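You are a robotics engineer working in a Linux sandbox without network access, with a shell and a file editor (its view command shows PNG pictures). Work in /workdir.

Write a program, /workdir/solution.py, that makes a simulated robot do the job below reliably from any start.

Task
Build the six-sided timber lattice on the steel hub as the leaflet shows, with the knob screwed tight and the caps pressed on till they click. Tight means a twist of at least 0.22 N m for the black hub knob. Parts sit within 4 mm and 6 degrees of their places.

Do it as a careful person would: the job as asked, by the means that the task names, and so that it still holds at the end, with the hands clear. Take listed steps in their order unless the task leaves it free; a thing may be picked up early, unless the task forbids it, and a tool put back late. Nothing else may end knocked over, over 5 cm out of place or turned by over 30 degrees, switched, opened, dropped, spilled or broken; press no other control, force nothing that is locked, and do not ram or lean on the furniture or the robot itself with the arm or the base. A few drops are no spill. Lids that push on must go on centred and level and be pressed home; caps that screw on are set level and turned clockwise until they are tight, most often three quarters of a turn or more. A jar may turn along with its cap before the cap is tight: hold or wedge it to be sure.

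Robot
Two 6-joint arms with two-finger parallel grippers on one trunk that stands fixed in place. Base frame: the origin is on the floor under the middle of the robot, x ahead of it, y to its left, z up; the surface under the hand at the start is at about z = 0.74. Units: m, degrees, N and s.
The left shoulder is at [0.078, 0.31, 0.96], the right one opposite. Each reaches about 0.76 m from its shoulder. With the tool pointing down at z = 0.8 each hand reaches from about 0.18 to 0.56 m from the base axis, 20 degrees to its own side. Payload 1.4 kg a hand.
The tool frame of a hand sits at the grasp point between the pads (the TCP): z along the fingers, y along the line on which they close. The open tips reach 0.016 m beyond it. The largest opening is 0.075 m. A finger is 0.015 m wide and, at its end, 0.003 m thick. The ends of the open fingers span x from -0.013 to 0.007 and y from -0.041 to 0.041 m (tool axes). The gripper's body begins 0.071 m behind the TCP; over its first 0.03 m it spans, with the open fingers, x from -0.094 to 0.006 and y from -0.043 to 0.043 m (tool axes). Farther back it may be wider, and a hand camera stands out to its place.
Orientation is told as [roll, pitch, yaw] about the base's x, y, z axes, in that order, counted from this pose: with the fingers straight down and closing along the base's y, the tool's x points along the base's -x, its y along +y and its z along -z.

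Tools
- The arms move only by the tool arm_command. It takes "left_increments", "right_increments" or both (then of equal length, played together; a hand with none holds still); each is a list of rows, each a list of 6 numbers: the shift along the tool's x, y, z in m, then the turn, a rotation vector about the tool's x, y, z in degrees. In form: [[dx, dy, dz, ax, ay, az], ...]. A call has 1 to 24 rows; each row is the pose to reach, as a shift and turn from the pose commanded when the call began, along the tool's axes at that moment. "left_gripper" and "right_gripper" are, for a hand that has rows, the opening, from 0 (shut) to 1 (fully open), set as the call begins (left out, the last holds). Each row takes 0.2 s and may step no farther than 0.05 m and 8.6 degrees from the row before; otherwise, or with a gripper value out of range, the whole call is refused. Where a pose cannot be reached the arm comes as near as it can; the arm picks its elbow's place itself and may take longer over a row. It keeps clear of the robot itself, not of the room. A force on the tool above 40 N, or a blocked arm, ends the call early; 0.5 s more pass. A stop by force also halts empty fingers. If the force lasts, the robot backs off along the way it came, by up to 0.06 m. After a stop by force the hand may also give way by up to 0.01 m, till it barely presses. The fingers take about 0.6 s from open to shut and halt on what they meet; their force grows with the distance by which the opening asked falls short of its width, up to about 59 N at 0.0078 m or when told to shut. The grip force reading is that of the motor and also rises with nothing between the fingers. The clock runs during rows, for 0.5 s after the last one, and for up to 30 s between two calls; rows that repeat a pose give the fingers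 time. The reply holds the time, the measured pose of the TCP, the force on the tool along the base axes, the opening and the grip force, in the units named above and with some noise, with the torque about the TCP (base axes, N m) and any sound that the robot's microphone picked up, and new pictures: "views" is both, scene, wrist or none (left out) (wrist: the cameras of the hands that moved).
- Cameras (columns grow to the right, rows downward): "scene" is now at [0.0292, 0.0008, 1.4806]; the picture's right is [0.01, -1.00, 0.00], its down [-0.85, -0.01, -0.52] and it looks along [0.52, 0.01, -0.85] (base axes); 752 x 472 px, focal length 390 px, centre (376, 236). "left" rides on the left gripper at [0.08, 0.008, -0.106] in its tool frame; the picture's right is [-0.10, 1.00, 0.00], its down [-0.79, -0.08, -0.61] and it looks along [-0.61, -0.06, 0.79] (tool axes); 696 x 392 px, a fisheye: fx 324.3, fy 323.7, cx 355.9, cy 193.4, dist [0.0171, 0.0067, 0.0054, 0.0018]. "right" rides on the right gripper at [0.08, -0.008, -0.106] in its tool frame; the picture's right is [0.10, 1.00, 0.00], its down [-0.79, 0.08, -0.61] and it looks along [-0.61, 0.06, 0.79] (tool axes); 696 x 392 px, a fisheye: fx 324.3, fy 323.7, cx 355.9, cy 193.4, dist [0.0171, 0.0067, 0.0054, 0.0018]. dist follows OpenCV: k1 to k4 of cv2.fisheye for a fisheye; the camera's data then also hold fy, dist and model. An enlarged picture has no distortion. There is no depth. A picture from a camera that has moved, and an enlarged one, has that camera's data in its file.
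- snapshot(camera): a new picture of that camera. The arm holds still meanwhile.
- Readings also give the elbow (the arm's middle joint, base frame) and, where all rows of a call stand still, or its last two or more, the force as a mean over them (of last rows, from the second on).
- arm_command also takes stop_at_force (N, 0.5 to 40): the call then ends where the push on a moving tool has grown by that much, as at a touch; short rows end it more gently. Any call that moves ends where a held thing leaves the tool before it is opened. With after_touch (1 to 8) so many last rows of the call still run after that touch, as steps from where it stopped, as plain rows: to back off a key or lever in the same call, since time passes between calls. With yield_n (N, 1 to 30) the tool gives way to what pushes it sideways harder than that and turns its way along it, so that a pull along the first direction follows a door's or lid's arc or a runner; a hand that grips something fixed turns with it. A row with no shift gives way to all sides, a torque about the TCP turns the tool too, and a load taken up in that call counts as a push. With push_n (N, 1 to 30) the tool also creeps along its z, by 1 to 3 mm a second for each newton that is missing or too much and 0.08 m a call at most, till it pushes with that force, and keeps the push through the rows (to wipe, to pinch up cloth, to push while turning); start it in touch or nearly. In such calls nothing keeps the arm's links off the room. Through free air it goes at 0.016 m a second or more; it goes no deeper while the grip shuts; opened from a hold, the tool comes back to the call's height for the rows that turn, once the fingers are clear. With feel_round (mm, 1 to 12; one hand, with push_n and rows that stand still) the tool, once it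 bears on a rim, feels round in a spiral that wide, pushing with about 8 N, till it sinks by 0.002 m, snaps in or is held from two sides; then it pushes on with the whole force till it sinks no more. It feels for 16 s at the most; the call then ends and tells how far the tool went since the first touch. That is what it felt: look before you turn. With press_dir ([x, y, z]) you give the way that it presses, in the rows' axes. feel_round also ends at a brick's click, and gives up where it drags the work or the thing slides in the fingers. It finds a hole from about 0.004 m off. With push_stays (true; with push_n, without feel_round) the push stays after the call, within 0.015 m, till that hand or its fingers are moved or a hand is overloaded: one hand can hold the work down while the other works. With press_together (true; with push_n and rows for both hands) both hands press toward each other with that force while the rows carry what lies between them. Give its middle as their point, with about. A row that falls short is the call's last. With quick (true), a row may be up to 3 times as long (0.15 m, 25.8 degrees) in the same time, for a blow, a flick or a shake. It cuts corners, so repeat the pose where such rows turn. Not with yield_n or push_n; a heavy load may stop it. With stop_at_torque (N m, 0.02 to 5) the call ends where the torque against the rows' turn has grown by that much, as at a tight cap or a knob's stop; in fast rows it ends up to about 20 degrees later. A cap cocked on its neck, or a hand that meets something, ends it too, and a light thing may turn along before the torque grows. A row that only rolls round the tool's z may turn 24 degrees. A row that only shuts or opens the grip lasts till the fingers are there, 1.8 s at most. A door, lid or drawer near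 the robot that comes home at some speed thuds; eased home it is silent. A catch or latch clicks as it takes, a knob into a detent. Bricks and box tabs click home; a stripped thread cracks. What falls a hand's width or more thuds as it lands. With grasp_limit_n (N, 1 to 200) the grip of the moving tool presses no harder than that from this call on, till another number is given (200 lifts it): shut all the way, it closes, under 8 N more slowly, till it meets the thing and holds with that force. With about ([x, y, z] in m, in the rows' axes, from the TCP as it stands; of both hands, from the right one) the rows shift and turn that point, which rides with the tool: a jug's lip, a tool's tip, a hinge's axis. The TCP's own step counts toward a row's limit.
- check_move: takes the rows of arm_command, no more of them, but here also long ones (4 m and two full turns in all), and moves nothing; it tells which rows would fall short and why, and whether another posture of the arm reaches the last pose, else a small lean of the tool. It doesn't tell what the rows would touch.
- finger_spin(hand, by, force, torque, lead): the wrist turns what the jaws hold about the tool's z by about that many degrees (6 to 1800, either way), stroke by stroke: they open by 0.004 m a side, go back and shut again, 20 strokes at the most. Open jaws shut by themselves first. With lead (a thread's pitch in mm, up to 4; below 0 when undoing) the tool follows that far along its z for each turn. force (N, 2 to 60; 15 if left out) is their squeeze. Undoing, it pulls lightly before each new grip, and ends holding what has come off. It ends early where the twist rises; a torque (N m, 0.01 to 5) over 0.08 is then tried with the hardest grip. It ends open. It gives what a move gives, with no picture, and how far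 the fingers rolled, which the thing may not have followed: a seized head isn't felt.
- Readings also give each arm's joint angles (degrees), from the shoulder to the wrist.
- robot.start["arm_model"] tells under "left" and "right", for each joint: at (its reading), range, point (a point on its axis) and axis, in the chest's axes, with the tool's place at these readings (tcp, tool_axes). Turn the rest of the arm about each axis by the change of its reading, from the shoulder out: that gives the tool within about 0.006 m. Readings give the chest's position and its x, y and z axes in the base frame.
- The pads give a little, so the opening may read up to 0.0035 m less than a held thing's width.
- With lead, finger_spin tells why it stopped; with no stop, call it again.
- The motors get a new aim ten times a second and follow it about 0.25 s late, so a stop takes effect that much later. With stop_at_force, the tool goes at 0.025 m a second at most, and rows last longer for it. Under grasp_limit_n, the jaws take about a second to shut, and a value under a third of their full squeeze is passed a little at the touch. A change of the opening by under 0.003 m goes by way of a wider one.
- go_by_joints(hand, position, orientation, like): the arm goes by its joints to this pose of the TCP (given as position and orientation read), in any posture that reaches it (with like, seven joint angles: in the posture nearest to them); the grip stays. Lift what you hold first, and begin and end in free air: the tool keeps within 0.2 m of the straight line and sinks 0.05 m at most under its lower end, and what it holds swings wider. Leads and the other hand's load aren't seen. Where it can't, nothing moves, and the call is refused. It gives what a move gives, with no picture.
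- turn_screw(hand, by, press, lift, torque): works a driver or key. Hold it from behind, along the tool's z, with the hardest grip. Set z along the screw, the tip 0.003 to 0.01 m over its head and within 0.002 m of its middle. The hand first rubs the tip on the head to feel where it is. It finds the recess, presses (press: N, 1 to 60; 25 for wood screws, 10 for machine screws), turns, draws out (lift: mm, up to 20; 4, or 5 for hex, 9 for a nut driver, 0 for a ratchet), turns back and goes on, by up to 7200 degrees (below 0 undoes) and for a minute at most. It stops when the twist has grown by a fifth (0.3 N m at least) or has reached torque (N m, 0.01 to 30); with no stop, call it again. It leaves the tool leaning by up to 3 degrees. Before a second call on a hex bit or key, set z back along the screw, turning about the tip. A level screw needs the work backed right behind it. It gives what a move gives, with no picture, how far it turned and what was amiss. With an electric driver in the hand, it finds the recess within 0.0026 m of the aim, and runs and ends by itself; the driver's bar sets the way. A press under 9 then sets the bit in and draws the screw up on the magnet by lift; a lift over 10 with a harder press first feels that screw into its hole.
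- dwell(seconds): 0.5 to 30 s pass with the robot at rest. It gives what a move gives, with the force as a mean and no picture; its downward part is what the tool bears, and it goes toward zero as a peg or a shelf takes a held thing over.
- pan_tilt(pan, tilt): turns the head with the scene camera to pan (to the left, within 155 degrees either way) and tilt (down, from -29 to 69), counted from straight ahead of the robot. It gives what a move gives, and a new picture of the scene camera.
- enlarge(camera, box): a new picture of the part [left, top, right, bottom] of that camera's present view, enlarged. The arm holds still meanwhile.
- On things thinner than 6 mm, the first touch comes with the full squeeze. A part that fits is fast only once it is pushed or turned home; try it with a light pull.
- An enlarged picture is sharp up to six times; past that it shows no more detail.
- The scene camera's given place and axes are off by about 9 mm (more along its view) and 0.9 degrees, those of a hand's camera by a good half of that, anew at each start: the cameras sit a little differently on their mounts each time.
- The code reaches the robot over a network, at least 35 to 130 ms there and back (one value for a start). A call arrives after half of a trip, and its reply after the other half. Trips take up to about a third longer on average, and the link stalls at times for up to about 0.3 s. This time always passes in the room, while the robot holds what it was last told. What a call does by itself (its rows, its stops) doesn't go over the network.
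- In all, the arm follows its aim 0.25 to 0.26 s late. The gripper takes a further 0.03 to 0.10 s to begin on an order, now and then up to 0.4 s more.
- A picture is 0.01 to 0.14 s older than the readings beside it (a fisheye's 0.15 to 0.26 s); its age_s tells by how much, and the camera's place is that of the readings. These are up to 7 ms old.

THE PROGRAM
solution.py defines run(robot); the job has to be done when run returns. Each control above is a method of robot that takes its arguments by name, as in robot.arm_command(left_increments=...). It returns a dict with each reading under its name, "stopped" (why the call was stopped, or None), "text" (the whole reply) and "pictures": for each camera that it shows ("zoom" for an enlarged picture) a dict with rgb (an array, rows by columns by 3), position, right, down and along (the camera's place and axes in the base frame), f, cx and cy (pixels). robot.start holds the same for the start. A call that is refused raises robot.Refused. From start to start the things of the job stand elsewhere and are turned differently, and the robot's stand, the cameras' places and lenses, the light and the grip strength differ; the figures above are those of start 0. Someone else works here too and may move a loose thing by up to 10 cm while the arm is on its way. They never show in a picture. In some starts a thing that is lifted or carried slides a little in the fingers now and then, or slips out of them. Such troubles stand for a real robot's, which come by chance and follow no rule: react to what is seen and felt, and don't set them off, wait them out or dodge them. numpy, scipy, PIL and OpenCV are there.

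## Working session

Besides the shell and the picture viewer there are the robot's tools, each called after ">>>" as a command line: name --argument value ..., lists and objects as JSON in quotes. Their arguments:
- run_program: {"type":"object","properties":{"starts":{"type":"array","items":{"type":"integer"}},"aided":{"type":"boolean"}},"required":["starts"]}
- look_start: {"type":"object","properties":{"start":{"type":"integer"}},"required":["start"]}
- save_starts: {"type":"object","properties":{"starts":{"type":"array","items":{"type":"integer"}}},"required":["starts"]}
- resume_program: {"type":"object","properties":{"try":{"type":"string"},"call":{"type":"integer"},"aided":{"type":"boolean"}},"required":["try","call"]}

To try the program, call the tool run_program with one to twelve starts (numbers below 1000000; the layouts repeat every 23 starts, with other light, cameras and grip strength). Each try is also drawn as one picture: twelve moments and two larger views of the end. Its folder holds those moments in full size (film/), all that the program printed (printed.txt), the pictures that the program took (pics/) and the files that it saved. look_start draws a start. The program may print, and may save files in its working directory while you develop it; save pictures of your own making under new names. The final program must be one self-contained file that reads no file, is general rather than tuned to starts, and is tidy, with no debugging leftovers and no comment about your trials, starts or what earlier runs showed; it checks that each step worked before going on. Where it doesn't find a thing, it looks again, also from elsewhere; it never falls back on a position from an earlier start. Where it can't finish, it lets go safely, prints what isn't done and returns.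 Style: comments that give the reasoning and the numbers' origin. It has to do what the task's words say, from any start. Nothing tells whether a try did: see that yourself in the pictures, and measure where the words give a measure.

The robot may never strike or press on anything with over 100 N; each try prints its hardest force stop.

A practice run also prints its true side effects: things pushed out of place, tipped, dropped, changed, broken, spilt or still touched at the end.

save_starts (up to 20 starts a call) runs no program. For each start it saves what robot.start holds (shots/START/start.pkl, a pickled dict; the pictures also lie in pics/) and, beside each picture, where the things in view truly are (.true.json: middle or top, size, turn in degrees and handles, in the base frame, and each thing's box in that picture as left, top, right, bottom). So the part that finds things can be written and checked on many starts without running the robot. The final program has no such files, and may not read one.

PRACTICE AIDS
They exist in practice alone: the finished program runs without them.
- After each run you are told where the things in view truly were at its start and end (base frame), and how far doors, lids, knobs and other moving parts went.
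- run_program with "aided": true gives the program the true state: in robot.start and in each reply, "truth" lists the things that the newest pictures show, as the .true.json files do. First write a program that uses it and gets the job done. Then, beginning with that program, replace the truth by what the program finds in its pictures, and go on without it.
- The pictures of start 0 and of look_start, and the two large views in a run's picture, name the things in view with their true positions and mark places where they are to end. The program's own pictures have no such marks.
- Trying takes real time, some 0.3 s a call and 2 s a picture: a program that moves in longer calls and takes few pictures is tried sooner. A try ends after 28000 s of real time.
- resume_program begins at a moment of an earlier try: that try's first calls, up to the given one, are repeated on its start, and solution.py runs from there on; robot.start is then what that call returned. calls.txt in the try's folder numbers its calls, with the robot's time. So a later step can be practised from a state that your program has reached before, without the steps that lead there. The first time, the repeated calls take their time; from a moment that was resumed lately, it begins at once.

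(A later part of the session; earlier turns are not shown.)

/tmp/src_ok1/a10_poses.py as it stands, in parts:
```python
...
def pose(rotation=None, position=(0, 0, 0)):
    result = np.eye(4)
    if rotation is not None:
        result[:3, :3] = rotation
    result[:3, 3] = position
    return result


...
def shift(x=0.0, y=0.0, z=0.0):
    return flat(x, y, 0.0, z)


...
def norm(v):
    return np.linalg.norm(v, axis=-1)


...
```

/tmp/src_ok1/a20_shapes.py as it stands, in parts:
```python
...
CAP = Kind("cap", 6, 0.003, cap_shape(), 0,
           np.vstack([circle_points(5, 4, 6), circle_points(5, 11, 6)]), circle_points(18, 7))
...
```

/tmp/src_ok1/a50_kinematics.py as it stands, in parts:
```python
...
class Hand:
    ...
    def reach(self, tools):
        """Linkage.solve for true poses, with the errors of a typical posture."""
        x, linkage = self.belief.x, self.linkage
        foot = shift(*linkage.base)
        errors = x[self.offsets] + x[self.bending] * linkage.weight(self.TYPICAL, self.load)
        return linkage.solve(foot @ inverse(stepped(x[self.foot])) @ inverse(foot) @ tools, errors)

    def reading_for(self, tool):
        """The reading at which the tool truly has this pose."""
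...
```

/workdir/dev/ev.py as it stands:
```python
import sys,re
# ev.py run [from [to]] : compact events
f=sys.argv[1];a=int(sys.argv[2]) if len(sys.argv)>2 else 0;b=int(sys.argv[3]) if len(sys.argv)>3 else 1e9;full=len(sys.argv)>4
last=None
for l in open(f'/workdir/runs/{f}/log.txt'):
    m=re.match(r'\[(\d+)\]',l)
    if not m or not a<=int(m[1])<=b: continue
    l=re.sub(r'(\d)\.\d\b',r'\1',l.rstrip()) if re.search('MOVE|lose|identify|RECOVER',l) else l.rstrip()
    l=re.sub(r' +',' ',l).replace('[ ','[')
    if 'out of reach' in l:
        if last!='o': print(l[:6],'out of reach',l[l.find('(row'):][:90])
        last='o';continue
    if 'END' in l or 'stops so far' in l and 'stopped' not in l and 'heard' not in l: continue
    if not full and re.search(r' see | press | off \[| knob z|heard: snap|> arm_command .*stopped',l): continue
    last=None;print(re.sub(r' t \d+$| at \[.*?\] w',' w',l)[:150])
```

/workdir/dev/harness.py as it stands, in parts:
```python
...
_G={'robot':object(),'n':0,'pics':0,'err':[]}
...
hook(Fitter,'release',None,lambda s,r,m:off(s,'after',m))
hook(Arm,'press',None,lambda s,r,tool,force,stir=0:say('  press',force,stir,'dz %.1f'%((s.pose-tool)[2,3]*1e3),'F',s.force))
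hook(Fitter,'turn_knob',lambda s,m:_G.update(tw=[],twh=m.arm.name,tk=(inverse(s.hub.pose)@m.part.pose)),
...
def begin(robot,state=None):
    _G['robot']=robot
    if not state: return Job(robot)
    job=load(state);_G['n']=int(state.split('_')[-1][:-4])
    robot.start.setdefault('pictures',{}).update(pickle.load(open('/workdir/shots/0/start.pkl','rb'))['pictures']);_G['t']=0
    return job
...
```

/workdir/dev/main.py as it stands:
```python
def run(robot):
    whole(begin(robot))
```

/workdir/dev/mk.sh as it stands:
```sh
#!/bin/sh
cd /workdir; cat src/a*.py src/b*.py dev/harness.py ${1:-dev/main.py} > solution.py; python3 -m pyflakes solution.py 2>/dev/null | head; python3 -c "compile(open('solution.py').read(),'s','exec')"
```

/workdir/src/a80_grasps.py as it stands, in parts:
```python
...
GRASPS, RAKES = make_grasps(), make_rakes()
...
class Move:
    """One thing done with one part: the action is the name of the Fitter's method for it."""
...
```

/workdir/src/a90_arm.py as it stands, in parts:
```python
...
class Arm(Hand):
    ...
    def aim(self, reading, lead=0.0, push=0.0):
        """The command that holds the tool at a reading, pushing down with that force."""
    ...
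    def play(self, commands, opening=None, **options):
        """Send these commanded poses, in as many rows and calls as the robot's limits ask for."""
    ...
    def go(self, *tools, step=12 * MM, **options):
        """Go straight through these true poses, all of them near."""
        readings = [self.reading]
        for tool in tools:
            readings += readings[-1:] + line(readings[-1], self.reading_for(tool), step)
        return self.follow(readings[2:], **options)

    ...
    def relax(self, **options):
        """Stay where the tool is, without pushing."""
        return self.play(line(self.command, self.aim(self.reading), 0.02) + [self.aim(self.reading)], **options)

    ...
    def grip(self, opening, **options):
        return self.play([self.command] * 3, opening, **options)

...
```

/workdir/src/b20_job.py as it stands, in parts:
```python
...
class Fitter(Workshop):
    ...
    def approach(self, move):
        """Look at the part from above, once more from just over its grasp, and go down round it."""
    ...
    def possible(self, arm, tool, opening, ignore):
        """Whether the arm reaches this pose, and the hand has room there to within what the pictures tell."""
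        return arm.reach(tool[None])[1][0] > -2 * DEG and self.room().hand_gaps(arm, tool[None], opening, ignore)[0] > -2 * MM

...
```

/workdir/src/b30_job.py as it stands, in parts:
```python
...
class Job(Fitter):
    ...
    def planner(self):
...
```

```bash
cd /workdir; python3 dev/ev.py 026_start32 750 772 1 | cut -c1-220; sed -n 1,130p src/a80_grasps.py
```

```text
[751] see C82 l69 s81 l90 s97 k82 s68 s88 l96 c83 c79 | arm [-0.5 0.2 -0.3] hub [0.1 -0.0] held [0.8 0.0 -0.5 0.0 0.8 -0.0] 0.9s
[753] see C83 l76 s87 s74 k71 l95 s85 l99 c90 c83 c75 | arm [0.0 0.4 0.0] hub [-0.1 0.1] held [0.5 0.3 -0.5 0.1 -0.0 -0.0] 0.9s
[755] lined off [-0.1 -0.0 10.6 0.0 0.1 -0.3] F [0.2 0.4 0.7] op 17.7
[757] > arm_command heard: snap
[757] press 4 0 dz -3.6 F [0.9 0.2 1.4]
[758] see C83 l80 s94 s79 k73 l93 s86 l79 c87 c81 c73 | arm [0.4 -0.1 0.1] hub [-0.0 0.1] held [0.3 0.2 -0.3 -0.0 0.0 0.0] 0.8s
[758] slid off [0.2 0.0 -1.6 0.0 0.2 0.1] F [-0.3 -0.6 0.7] op 17.7
[762] see c78 l78 s95 k75 s77 l97 s93 l100 c87 c86 | arm [-0.1 0.2 0.1] hub [-0.1 0.2] 0.8s
[762] after off [-0.6 -0.5 0.0 0.2 -0.1 0.0] F [-1.1 -1.3 -0.2] op 31.7
[762] MOVE mount cap 15 left seat 2 from [431 244 740] lean 0 tilt 0 w 19 cost 1 w
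[766] see l67 s71 l60 c74 c78 c78 c82 c88 | arm [-0.2 -0.1 -0.1] hub [-0.2 -0.2] 0.6s
[767] see l90 s71 l84 c67 c79 c76 c85 | arm [0.4 0.3 -0.1] hub [0.1 0.0] 0.4s
[771] see C76 l75 s79 k79 s78 s100 l93 c82 c80 | arm [-0.1 0.9 -0.2] hub [0.0 -0.3] held [0.3 -0.1 -0.0 -0.0 0.4 0.0] 0.9s

# ----------------------------------------------------------------------------
# Grasps, seats, and the choice of the next move
# ----------------------------------------------------------------------------

PLAY = 6 * MM   # between each open finger and the part


def grasp_pose(x, y, yaw, tilt, floor):
    """The tool's pose on a part: closing level, its fingers leaning forward (away from the
    camera) by tilt, the pads' ends at x, y and their lowest corner at the height floor."""
    rotation = spin(yaw)[:3, :3] @ turn(-tilt * Y) @ FINGERS_DOWN
    height = floor + FINGER_TIP * np.cos(tilt) + 6.5 * MM * abs(np.sin(tilt))
    return pose(rotation, np.r_[(x, y) - 11 * MM * rotation[:2, 2], height])


class Grasps:
    """The ways to hold one kind, apart from those that only differ by one of its turns.
    Costs are counted so that 1 is a little worse and 6 as bad as one more move."""

    TILTS = np.array([0, 12, -12, 24, -22, -30, 36, 46, 54, 60, 66]) * DEG

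    def __init__(self, kind, grips):
        """A grip is x, y, yaw, floor, width, cost, and the most tilt at which it can seat the part."""
        self.kind, rows = kind, []
        for (x, y, yaw, floor, width, cost, steepest), tilt in itertools.product(grips, self.TILTS):
            tool = grasp_pose(x, y, yaw, tilt, floor)
            if kind.shape.gap(self.hand(tool, width)).min() > 0.5 * MM and self.clears_bench(tool, width):
                rows.append((tool, width, cost + (tilt / (30 * DEG)) ** 2, abs(tilt) <= steepest))
        self.tools, self.widths, self.costs, self.seating = map(np.array, zip(*rows))

    @staticmethod
    def hand(tool, width):
        return apply(tool, HAND_POINTS[:, :3] + np.outer(HAND_POINTS[:, 3] * (width + PLAY), Y))

    def clears_bench(self, tool, width):
        return (self.hand(tool, width)[:, 2] > np.where(HAND_POINTS[:, 2] < -20 * MM, 8 * MM, 0.5 * MM)).all()

    def rolled(self, least):
        """The same grasps of a tipped part after a roll about the closing line, by at least so many
        degrees toward upright: set down like that, it falls onto its next side. Costs are extra."""
        table, kind = copy.copy(self), self.kind
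        table.tools, table.costs = self.tools.copy(), np.full(len(self.tools), np.inf)
        for (k, tool), roll, way in itertools.product(enumerate(self.tools), (58, 66, 76, 82, 90), (-1, 1)):
            landing = kind.resting(turn(way * roll * DEG * tool[:3, 1]))
            gain = (lean_of(kind.tipping) - lean_of(landing @ kind.tipping)) / DEG
            if gain > max(roll, least) - 1 and self.clears_bench(landing @ tool, self.widths[k]):
                table.tools[k], table.costs[k] = landing @ tool, (90 - roll) / 5
        return table


def make_grasps():
    # Bars are best held in the middle, where a push on a peg can't swivel them between the pads.
    spoke = [(x * MM, 0, yaw, 8 * MM, 22 * MM, ((x + 15) / 35) ** 2, 40 * DEG if -32 < x < 32 else -1)
             for x in (-62, -45, -30, -15, 0, 15, 30, 62) for yaw in (0, np.pi)]
    # By its pin a spoke can be taken from any side, and with the arm stretched out nearly level.
    spoke += [(SPOKE_PIN, 0, yaw * DEG, floor * MM, 2 * PIN_RADIUS, cost, -1)
              for yaw in range(0, 360, 20) for floor, cost in ((32, 4), (44, 6))]
    lath = [(x * MM, 0, 0, 1.5 * MM, 24 * MM, (x / 35) ** 2, 40 * DEG if abs(x) < 50 else -1) for x in range(-75, 76, 15)]
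    hub = [(0, 0, yaw * DEG, floor + 2 * MM, 2 * PIN_RADIUS, cost, -1)
           for yaw in (0, 15, 30, 45) for floor, cost in ((PEG_TOP, 0), (SPOKE_HEIGHT, 3))]
    grips = {HUB: hub, SPOKE: spoke, LATH: lath, KNOB: [(-3 * MM, 0, 0, 8 * MM, 41 * MM, 0, 0)],
             CAP: [(0, 0, 0, 2.5 * MM, 19 * MM, 0, 40 * DEG)], CAP_ON_TOP: [(0, 0, 0, 3 * MM, 19 * MM, 0, -1)],
             CAP_ON_SIDE: [(2 * MM, 0, yaw * DEG, 3 * MM, 19 * MM, 0, -1) for yaw in (0, 180)]
             + [(0, 0, yaw * DEG, 4 * MM, CAP_HEIGHT, 1, -1) for yaw in (90, 270)]}
    for kind in SPOKES_ON_SIDE:
        pin, body = apply(kind.tipping, [(SPOKE_PIN, 0, 48 * MM), (0, 0, SPOKE_HEIGHT / 2)])[:, :2]
        grips[kind] = ([(*pin, yaw * DEG, 4 * MM, 2 * PIN_RADIUS, 0, -1) for yaw in (90, 270)]
                       + [(x * MM, body[1], yaw, 6 * MM, SPOKE_HEIGHT, 0, -1) for x in (-25, 0, 25) for yaw in (0, np.pi)])
    return {kind: Grasps(kind, listed) for kind, listed in grips.items()}


def make_rakes():
    """Where shut fingers can reach over a bar that lies across their way, and pull it nearer."""
    def behind(sides, floor):
        return [(x * MM, side * y * MM, side * yaw * DEG, floor, 0, (y - 20) / 4 + ((yaw - 90) / 40) ** 2, -1)
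                for side in sides for x in (-60, -30, 0, 30, 60) for y in (20, 26, 32) for yaw in range(30, 151, 20)]

    return {LATH: Grasps(LATH, behind([1], 2 * MM)), SPOKE: Grasps(SPOKE, behind([1, -1], 15 * MM))}


GRASPS, RAKES = make_grasps(), make_rakes()
# A cap falls back upright from a lean of 50 degrees and a spoke from 35; a cap has a chamfer on
# which it may stay at 66 degrees from upside down.
ROLLED = {kind: GRASPS[kind].rolled(least)
          for kind, least in ((CAP_ON_SIDE, 58), (CAP_ON_TOP, 76), *((kind, 76) for kind in SPOKES_ON_SIDE))}


def shoved(part, starts, lengths):
    """Where a part slides to when a lath's end is drawn from these places along their y by these
    lengths. Pushed off its middle, a thing turns as if its friction lay at its mean radius."""
    shape, places = part.kind.shape, np.linalg.inv(starts) @ part.pose
    radius, rows = norm(shape.points[:, :2]).mean(), np.arange(len(starts))
    face = box_points(np.linspace(-LATH_SIDE, LATH_SIDE, 5), [0], (4 * MM, 12 * MM))
    for share in np.linspace(0, 1, 70):
        points = (face + share * lengths[:, None, None] * Y - places[:, None, :3, 3]) @ places[:, :3, :3]
        deepest = points[rows, shape.gap(points.reshape(-1, 3)).reshape(len(rows), -1).argmin(1)]
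        gaps = shape.gap(deepest)
        x, y = unit(np.transpose([gaps - shape.gap(deepest + 0.1 * MM * axis) for axis in (X, Y)])).T
        lever = (deepest[:, 0] * y - deepest[:, 1] * x) / radius
        ahead = np.maximum(-gaps, 0) / (1 + lever ** 2)
        places = places @ flat(ahead * x, ahead * y, ahead * lever / radius)
    return starts @ places


class Seat:
    """A part's place on the hub, and the leaflet's step that fills it."""

    def __init__(self, step, kind, number, local, travel):
        self.step, self.kind, self.number, self.local = step, kind, number, local
        self.travel = travel   # how far the part slides down its pins
        # One that misses them stays up by that much, and pictures tell heights to some 2 mm.
        self.tolerance = np.clip(travel / 4, 2.5 * MM, 5 * MM)
        self.part = None


def make_seats():
    seats = [Seat(3, KNOB, 0, shift(z=SPOKE_HEIGHT), STUD_TOP - SPOKE_HEIGHT)]
    for number in range(6):
        ray, layer = spin(number * 60 * DEG), number % 2
        height = SPOKE_HEIGHT + layer * LATH_HEIGHT
        chord = ray @ spin(30 * DEG) @ flat(PIN_CIRCLE * np.cos(30 * DEG), 0, 90 * DEG, height)
        seats += [Seat(2, SPOKE, number, ray @ shift(SPOKE_CIRCLE), PEG_TOP - 8.1 * MM),
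                  Seat(4 + layer, LATH, number, chord, PIN_TOP - height),
                  Seat(6, CAP, number, ray @ shift(PIN_CIRCLE, 0, CAP_SEAT), PIN_TOP - CAP_SEAT)]
    return sorted(seats, key=lambda seat: seat.step)


class Move:
    """One thing done with one part: the action is the name of the Fitter's method for it."""
```

```bash
cd /workdir; cat > dev/m1.py <<'EOF'
def run(robot):
    job=begin(robot,'/workdir/runs/026_start32/state_797.pkl');L,R=job.arms
    seats=[s for s in job.seats if s.kind is CAP and s.part];print([(s.number,s.part.pose[:3,3]*1e3) for s in seats])
    def tr(p):
        t=[t for t in _G.get('truth',[]) if 'cap' in t['name'] and norm(np.array(t['centre'][:2])-p[:2])<.012]
        return [(a['centre'],a.get('tilt')) for a in t]
    for s in [q for q in seats if q.number==2]+[q for q in seats if q.number!=2][-1:]:
        cap=s.part;pl=job.planner();best=(1e9,);table=GRASPS[CAP];at=cap.pose[:3,3]
        for A in job.arms:
            for k in range(len(CAP.turns)):
                m=Move('x',0,A,cap,table,0,k);m.place=cap.pose;T=cap.pose@m.grasp
                if job.possible(A,T,.033,[cap]): best=min(best,(-A.reach(T[None])[1][0],k,A.name,m))
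        m=best[-1];A=m.arm;job.approach(m);print('seat',s.number,A.name,tr(at));A.grip(0);A.relax();T=A.pose
        for f in ((3,7,11,0,-3,-6,-9,-12,-15,-18,0,4,8,12,0) if s.number==2 else (-3,-6,-9,-12,-15,-18,0,4,8,12,0)):
            job.heard=''
            A.play([A.aim(A.reading_for(T),push=f)]*3,views='wrist')
            print(f,'F %.1f dz %.1f'%(A.force[2],(A.pose-T)[2,3]*1e3),job.heard,tr(at))
            if (A.pose-T)[2,3]>.008: A.go(T)
        A.relax();A.grip(.033);A.go(shift(z=.04)@A.pose)
EOF
sh dev/mk.sh dev/m1.py
```

```text
(no output)
```

>>> resume_program --try "026_start32" --call 797 --aided true

```text
start 32: the program crashed; ended at 1946 s after 3 calls; force stops 0; side effects: cell cap2 on the floor; picture: runs/031_start32/film.png
truly, at the start (base frame, m): steel hub middle [0.446, -0.272, 0.76], turned -99.0 degrees; dark spoke middle [0.285, 0.202, 0.77], turned 101.0 degrees; dark spoke middle [0.517, -0.13, 0.77], turned -165.0 degrees; dark spoke middle [0.428, 0.114, 0.77], turned 99.0 degrees; dark spoke middle [0.519, 0.271, 0.77], turned -127.0 degrees; dark spoke middle [0.756, 0.307, 0.77], turned -62.0 degrees; dark spoke middle [0.574, -0.001, 0.77], turned 36.0 degrees; pale lath middle [0.548, -0.459, 0.745], turned -85.0 degrees; pale lath middle [0.628, -0.419, 0.745], turned 91.0 degrees; pale lath middle [0.328, -0.156, 0.745], turned -104.0 degrees; pale lath middle [0.482, -0.488, 0.745], turned -91.0 degrees; pale lath middle [0.381, -0.438, 0.745], turned 108.0 degrees; pale lath middle [0.625, -0.214, 0.745], turned -96.0 degrees; orange pin cap middle [0.529, 0.08, 0.748], turned -94.0 degrees; orange pin cap middle [0.324, 0.0, 0.748], turned 150.0 degrees; orange pin cap middle [0.435, 0.241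, 0.748], turned -1.0 degrees
truly, at the end (base frame, m): steel hub middle [0.394, -0.08, 0.76], turned -110.0 degrees; dark spoke middle [0.453, -0.151, 0.77], turned -51.0 degrees; dark spoke middle [0.303, -0.098, 0.77], turned -169.0 degrees; dark spoke middle [0.335, -0.009, 0.77], turned 130.0 degrees; dark spoke middle [0.427, 0.008, 0.77], turned 69.0 degrees; dark spoke middle [0.362, -0.167, 0.77], turned -111.0 degrees; dark spoke middle [0.486, -0.064, 0.77], turned 10.0 degrees; pale lath middle [0.378, 0.046, 0.763], turned 162.0 degrees; pale lath middle [0.596, -0.413, 0.745], turned 112.0 degrees; pale lath middle [0.282, -0.408, 0.745], turned 104.0 degrees; pale lath middle [0.482, -0.488, 0.745], turned -91.0 degrees; pale lath middle [0.381, -0.438, 0.745], turned 108.0 degrees; pale lath middle [0.609, -0.216, 0.745], turned -106.0 degrees; orange pin cap middle [0.529, 0.08, 0.748], turned -94.0 degrees; orange pin cap middle [0.353, 0.158, 0.748], turned 139.0 degrees; orange pin cap middle [0.374, 0.376, 0.748], turned -7.0 degrees
[(2, array([196.7, -27.9, 791.0])), (5, array([ 473.6, -114.2,  791.0]))]
Traceback (most recent call last):
  File "solution.py", line 2823, in run
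    m=best[-1];A=m.arm;job.approach(m);print('seat',s.number,A.name,tr(at));A.grip(0);A.relax();T=A.pose
                       ~~~~~~~~~~~~^^^
  File "solution.py", line 2767, in new
    r=old(self,*a,**k)
  File "solution.py", line 2249, in approach
    good = self.see(arm, arm.travel(view, self.room(), opening, wait=3, views="wrist"))
                         ~~~~~~~~~~^^^^^^^^^^^^^^^^^^^^^^^^^^^^^^^^^^^^^^^^^^^^^^^^^^^
  File "solution.py", line 1999, in travel
    return self.follow(best[1], opening=opening, **options)
           ~~~~~~~~~~~^^^^^^^^^^^^^^^^^^^^^^^^^^^^^^^^^^^^^
  File "solution.py", line 2742, in follow
    q0=self.linkage.angles(self.reading);r=_follow(self,readings,wait,free,**kw)
                                           ~~~~~~~^^^^^^^^^^^^^^^^^^^^^^^^^^^^^^
  File "solution.py", line 1922, in follow
    reply = self.play(commands + commands[-1:] * wait + [self.aim(readings[-1])], **options)
  File "solution.py", line 1905, in play
    raise Unreachable(f"the {self.name} arm fell short")
<run_path>.Unreachable: the right arm fell short
```

```bash
cd /workdir; grep -E "MOVE mount cap|heard" runs/026_start33/log.txt | cut -c1-160; ls runs/026_start33/*.pkl | tail -8
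```

```text
[592] MOVE mount cap 14 left seat 3 from [399.1 429.7 740.0] lean 0 tilt 0 at [ 0.0  0.0 18.5] w 19 cost 1.3 t 1403.2
[604]   > arm_command heard: snap
[609] MOVE mount cap 16 left seat 4 from [370.0 159.5 740.0] lean 0 tilt 12 at [-2.0  1.1 19.5] w 19 cost 1.5 t 1441.5
[622]   > arm_command heard: snap
[627] MOVE mount cap 18 left seat 2 from [454.6 185.7 740.0] lean 0 tilt 0 at [ 0.0  0.0 18.5] w 19 cost 1.5 t 1480.7
[637]   > arm_command heard: snap
[642] MOVE mount cap 15 left seat 1 from [341.8 462.7 740.0] lean 0 tilt 12 at [-2.0 -1.1 19.5] w 19 cost 1.8 t 1514.7
[657]   > arm_command heard: snap
[661] MOVE mount cap 19 left seat 5 from [604.6  27.9 740.0] lean 0 tilt 36 at [-5.6  3.2 19.3] w 19 cost 3.0 t 1554.7
[674]   > arm_command heard: snap
[679] MOVE mount cap 17 left seat 0 from [669.7 450.3 740.0] lean 0 tilt 36 at [-6.2 -1.7 19.3] w 19 cost 3.6 t 1590.8
[694]   > arm_command heard: snap
runs/026_start33/state_627.pkl
runs/026_start33/state_64.pkl
runs/026_start33/state_642.pkl
runs/026_start33/state_661.pkl
runs/026_start33/state_679.pkl
runs/026_start33/state_702.pkl
runs/026_start33/state_76.pkl
runs/026_start33/state_92.pkl
```

```bash
cd /workdir; sed -i "s#026_start32/state_797#026_start33/state_642#; s#for s in \[q for q in seats if q.number==2\]+\[q for q in seats if q.number!=2\]\[-1:\]#for s in [q for q in seats if q.number in (2,4)]#; s#for f in ((3,7,11,0,-3,-6,-9,-12,-15,-18,0,4,8,12,0) if s.number==2 else (-3,-6,-9,-12,-15,-18,0,4,8,12,0)):#for f in (5,0,-2,-4,-6,-8,-10,-13,-16,0,4,8,12,0):#" dev/m1.py; sed -i 's#if (A.pose-T)\[2,3\]>.008: A.go(T)#if "pop" in job.heard or (A.pose-T)[2,3]>.006: A.relax();A.go(shift(z=.003)@T);[(setattr(job,"heard",""),A.press(T,g,views="wrist"),print(" back",g,job.heard,tr(at))) for g in (2,5,8,12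)];break#' dev/m1.py; sed -i "s#lambda s,r,tool,force,stir=0:say#lambda s,r,tool,force,stir=0,**k:say#" dev/harness.py; cat dev/m1.py; sh dev/mk.sh dev/m1.py
```

```text
def run(robot):
    job=begin(robot,'/workdir/runs/026_start33/state_642.pkl');L,R=job.arms
    seats=[s for s in job.seats if s.kind is CAP and s.part];print([(s.number,s.part.pose[:3,3]*1e3) for s in seats])
    def tr(p):
        t=[t for t in _G.get('truth',[]) if 'cap' in t['name'] and norm(np.array(t['centre'][:2])-p[:2])<.012]
        return [(a['centre'],a.get('tilt')) for a in t]
    for s in [q for q in seats if q.number in (2,4)]:
        cap=s.part;pl=job.planner();best=(1e9,);table=GRASPS[CAP];at=cap.pose[:3,3]
        for A in job.arms:
            for k in range(len(CAP.turns)):
                m=Move('x',0,A,cap,table,0,k);m.place=cap.pose;T=cap.pose@m.grasp
                if job.possible(A,T,.033,[cap]): best=min(best,(-A.reach(T[None])[1][0],k,A.name,m))
        m=best[-1];A=m.arm;job.approach(m);print('seat',s.number,A.name,tr(at));A.grip(0);A.relax();T=A.pose
        for f in (5,0,-2,-4,-6,-8,-10,-13,-16,0,4,8,12,0):
            job.heard=''
            A.play([A.aim(A.reading_for(T),push=f)]*3,views='wrist')
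            print(f,'F %.1f dz %.1f'%(A.force[2],(A.pose-T)[2,3]*1e3),job.heard,tr(at))
            if "pop" in job.heard or (A.pose-T)[2,3]>.006: A.relax();A.go(shift(z=.003)@T);[(setattr(job,"heard",""),A.press(T,g,views="wrist"),print(" back",g,job.heard,tr(at))) for g in (2,5,8,12)];break
        A.relax();A.grip(.033);A.go(shift(z=.04)@A.pose)
```

>>> resume_program --try "026_start33" --call 642 --aided true

```text
start 33: the program ran to its end; ended at 1599 s after 47 calls; force stops 0; side effects: none; picture: runs/032_start33/film.png
truly, at the start (base frame, m): steel hub middle [0.517, 0.082, 0.76], turned 87.0 degrees; dark spoke middle [0.291, 0.262, 0.77], turned -85.0 degrees; dark spoke middle [0.372, 0.303, 0.77], turned 103.0 degrees; dark spoke middle [0.504, 0.494, 0.77], turned -27.0 degrees; dark spoke middle [0.719, 0.432, 0.77], turned 91.0 degrees; dark spoke middle [0.497, 0.301, 0.77], turned 29.0 degrees; dark spoke middle [0.637, 0.248, 0.77], turned 83.0 degrees; pale lath middle [0.389, -0.047, 0.745], turned 71.0 degrees; pale lath middle [0.315, -0.256, 0.745], turned 98.0 degrees; pale lath middle [0.579, -0.125, 0.745], turned -64.0 degrees; pale lath middle [0.309, 0.016, 0.745], turned 88.0 degrees; pale lath middle [0.47, -0.289, 0.745], turned -144.0 degrees; pale lath middle [0.67, -0.327, 0.745], turned 117.0 degrees; orange pin cap middle [0.371, 0.155, 0.748], turned -110.0 degrees; orange pin cap middle [0.456, 0.181, 0.748], turned -157.0 degrees; orange pin cap middle [0.345, 0.458, 0.748], turned 111.0 degrees
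truly, at the end (base frame, m): steel hub middle [0.377, -0.065, 0.761], turned 39.0 degrees; dark spoke middle [0.304, -0.123, 0.77], turned -141.0 degrees; dark spoke middle [0.363, 0.027, 0.77], turned 99.0 degrees; dark spoke middle [0.291, -0.031, 0.77], turned 159.0 degrees; dark spoke middle [0.464, -0.098, 0.77], turned -21.0 degrees; dark spoke middle [0.45, -0.006, 0.77], turned 39.0 degrees; dark spoke middle [0.392, -0.156, 0.77], turned -81.0 degrees; pale lath middle [0.457, -0.162, 0.785], turned 39.0 degrees; pale lath middle [0.299, 0.033, 0.774], turned 39.0 degrees; pale lath middle [0.423, 0.053, 0.785], turned -21.0 degrees; pale lath middle [0.253, -0.084, 0.784], turned 99.0 degrees; pale lath middle [0.332, -0.182, 0.774], turned 159.0 degrees; pale lath middle [0.501, -0.045, 0.773], turned -81.0 degrees; orange pin cap middle [0.264, -0.156, 0.799], turned -145.0 degrees; orange pin cap middle [0.355, 0.078, 0.799], turned 168.0 degrees; orange pin cap middle [0.345, 0.458, 0.748], turned 111.0 degrees
[(2, array([354.5,  83.9, 791.1])), (3, array([242.8,  -8.6, 790.8])), (4, array([ 267.4, -151.8,  791.0]))]
seat 2 left [([0.356, 0.079, 0.799], 0)]
5 F 4.9 dz -0.7  [([0.356, 0.079, 0.799], 0)]
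0 F 0.7 dz -0.0  [([0.356, 0.079, 0.799], 0)]
-2 F -1.8 dz 0.5  [([0.356, 0.079, 0.799], 0)]
-4 F -2.2 dz 0.8  [([0.356, 0.079, 0.799], 0)]
-6 F -4.7 dz 1.7  [([0.356, 0.079, 0.799], 0)]
-8 F -5.8 dz 2.7  [([0.356, 0.078, 0.8], 0)]
-10 F -7.5 dz 3.9  [([0.356, 0.078, 0.801], 0)]
-13 F -8.8 dz 6.9  [([0.358, 0.078, 0.804], 1)]
 back 2  [([0.356, 0.079, 0.799], 0)]
 back 5  [([0.356, 0.079, 0.799], 0)]
 back 8  [([0.356, 0.079, 0.799], 0)]
 back 12  [([0.356, 0.079, 0.799], 0)]
seat 4 right [([0.266, -0.155, 0.799], 0)]
5 F 4.0 dz -0.2  [([0.266, -0.155, 0.799], 0)]
0 F -0.1 dz 0.1  [([0.266, -0.155, 0.799], 0)]
-2 F -1.8 dz 0.3  [([0.266, -0.155, 0.799], 0)]
-4 F -2.8 dz 1.3  [([0.266, -0.155, 0.799], 0)]
-6 F -4.2 dz 2.3  [([0.266, -0.155, 0.8], 0)]
-8 F -6.0 dz 3.2  [([0.267, -0.155, 0.801], 0)]
-10 F -6.2 dz 3.7  [([0.267, -0.155, 0.802], 1)]
-13 F -8.2 dz 6.3  [([0.266, -0.155, 0.804], 1)]
 back 2  [([0.264, -0.155, 0.799], 1)]
 back 5  [([0.264, -0.155, 0.799], 1)]
 back 8  [([0.264, -0.155, 0.799], 1)]
 back 12  [([0.264, -0.155, 0.799], 1)]
```

```bash
cd /workdir; grep -h "heard" runs/*/log.txt | sed 's/.*heard: //' | sort | uniq -c; grep -l "pop" runs/*/log.txt; for r in $(grep -l "pop" runs/*/log.txt); do grep -B6 -A2 "pop" $r | cut -c1-200; done
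```

```text
      2 pop
      1 pop | stops so far: 1
      1 pop | stops so far: 2
      1 pop, pop, pop | stops so far: 2
     92 snap
      7 snap | stops so far: 2
runs/021_start2/log.txt
runs/022_start1/log.txt
runs/022_start2/log.txt
runs/026_start32/log.txt
[891]   click 15 off [-1.1  0.7 -2.1  0.2  0.3 -0.0] F [-0.8  1.3 14.3] op 17.1
[892]   click 20 off [-2.5  0.4 -3.0  0.3  0.4 -0.2] F [ 0.5 -0.1 19.9] op 17.1
[893]   click 25 off [-5.8  1.7 -5.8  0.7  1.1 -0.1] F [-1.1  1.9 23.5] op 17.1
[894]   > arm_command stops so far: 1 | stopped in row 12 (left hand): the arm was blocked; the commanded pose is now the measured one
[894] SETBACK the left arm was stopped: stopped in row 12 (left hand): the arm was blocked; the commanded pose is now the measured one
[894] MOVE cap 19 right seat 3 from [ 363.9 -143.6] tilt 0 at [ 0.0  0.0 18.5] w 19 cost 6.0 t 1927.8
[895]   > arm_command heard: pop | stops so far: 1
[896]   > arm_command stops so far: 1
[896] SETBACK the right hand has no clear way
[774] SETBACK a cap doesn't sit on its pin
[774] RECOVER cap held False op 31.9 at [237.8  29.6 795.8]
[781] ROUND step 6 missing [] hub [374.6 -21.8  38.3] skews [1.6 1.2 1.1 0.7 0.2 0.7]
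[781] MOVE  cap 16 right seat 5 from [238.0  29.8 795.8] lean 1 tilt 12 at [ 2.0 -1.1 19.5] w 19 cost 3.0 t 1821.3
[783]   see l79 c59 s97 l98 s97 c59 l88 c77 c80 | arm [0.6 0.9 1.5] hub [-0.2 -0.1] 1.2s
[785]   see l71 s97 c89 k82 s88 l95 s98 c77 c63 | arm [-1.4 -0.4 -0.4] hub [0.1 0.1] 1.4s
[789]   > arm_command heard: pop
[790]   see C76 l99 s74 l94 l74 k70 c82 s94 s89 c81 | arm [2.2 0.1 0.1] hub [-2.7 -1.4] held [-0.2  0.2 -0.7  0.1  3.4 -0.0] 1.7s
[792]   see C74 l70 s81 c86 s84 k58 l98 c85 | arm [ 1.0  0.6 -0.2] hub [-0.4 -0.3] held [-0.4  0.2 -0.4 -0.1  0.3 -0.0] 1.0s
[740]   > arm_command stops so far: 2
[740]   see l84 l96 s67 c80 s92 l90 c67 c86 c80 | arm [-1.0  0.3 -0.1] hub [ 0.0 -0.0] 1.1s
[741]   > arm_command stops so far: 2
[742]   > arm_command stops so far: 2
[743]   > arm_command stops so far: 2
[744]   > arm_command stops so far: 2
[745]   > arm_command heard: pop | stops so far: 2
[746]   > arm_command stops so far: 2
[746]   see C81 l80 s74 l64 s70 k84 c70 s93 l78 c87 | arm [2.5 1.2 0.4] hub [-0.2 -0.1] held [-0.4  0.1 -1.3  1.3 -0.1 -0.0] 1.5s
--
[806]   > arm_command stops so far: 2
[806]   see l91 l91 s93 c72 c80 k74 s89 s92 c57 | arm [1.4 0.6 0.2] hub [-0.2 -0.1] 1.3s
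[807]   > arm_command stops so far: 2
[807]   see l85 l57 s67 c82 c68 c50 | arm [ 0.5 -0.5 -0.2] hub [-0.1  0.1] 0.9s
[808]   > arm_command stops so far: 2
[809]   > arm_command stops so far: 2
[810]   > arm_command heard: pop, pop, pop | stops so far: 2
[811]   > arm_command stops so far: 2
[811]   see C58 | arm [ 0.2  0.0 -0.1] hub [-0.0 -0.0] held [-2.1  0.0  1.0  0.1 -0.9  0.0] 2.6s
[789]   lined off [ 0.2 -0.5 11.3 -0.1 -0.1 -0.2] F [ 1.9 -1.5 -0.7] op 18.1
[791]   press 4 0 dz -3.3 F [-0.7  1.0  2.3]
[792]   see s82 s96 c90 c83 c82 | arm [0.2 0.1 0.2] hub [-1.3 -0.2] held [ 0.0  0.0 -0.0  0.0  0.0 -0.0] 1.8s
[793]   > arm_command heard: snap
[793]   press 7 0 dz -2.3 F [0.2 0.7 5.8]
[793]   slid off [ 1.2  0.4 -2.3  0.1 -0.2  0.3] F [0.2 0.7 5.8] op 18.1
[794]   > arm_command heard: pop
[797]   see c62 k84 s78 s65 l88 c86 c87 | arm [0.1 0.2 0.5] hub [ 0.0 -0.4] 1.0s
[797]   after off [-0.3 -0.0  0.0 -0.0 -0.0  0.0] F [-1.4  4.7 -0.2] op 32.1
```

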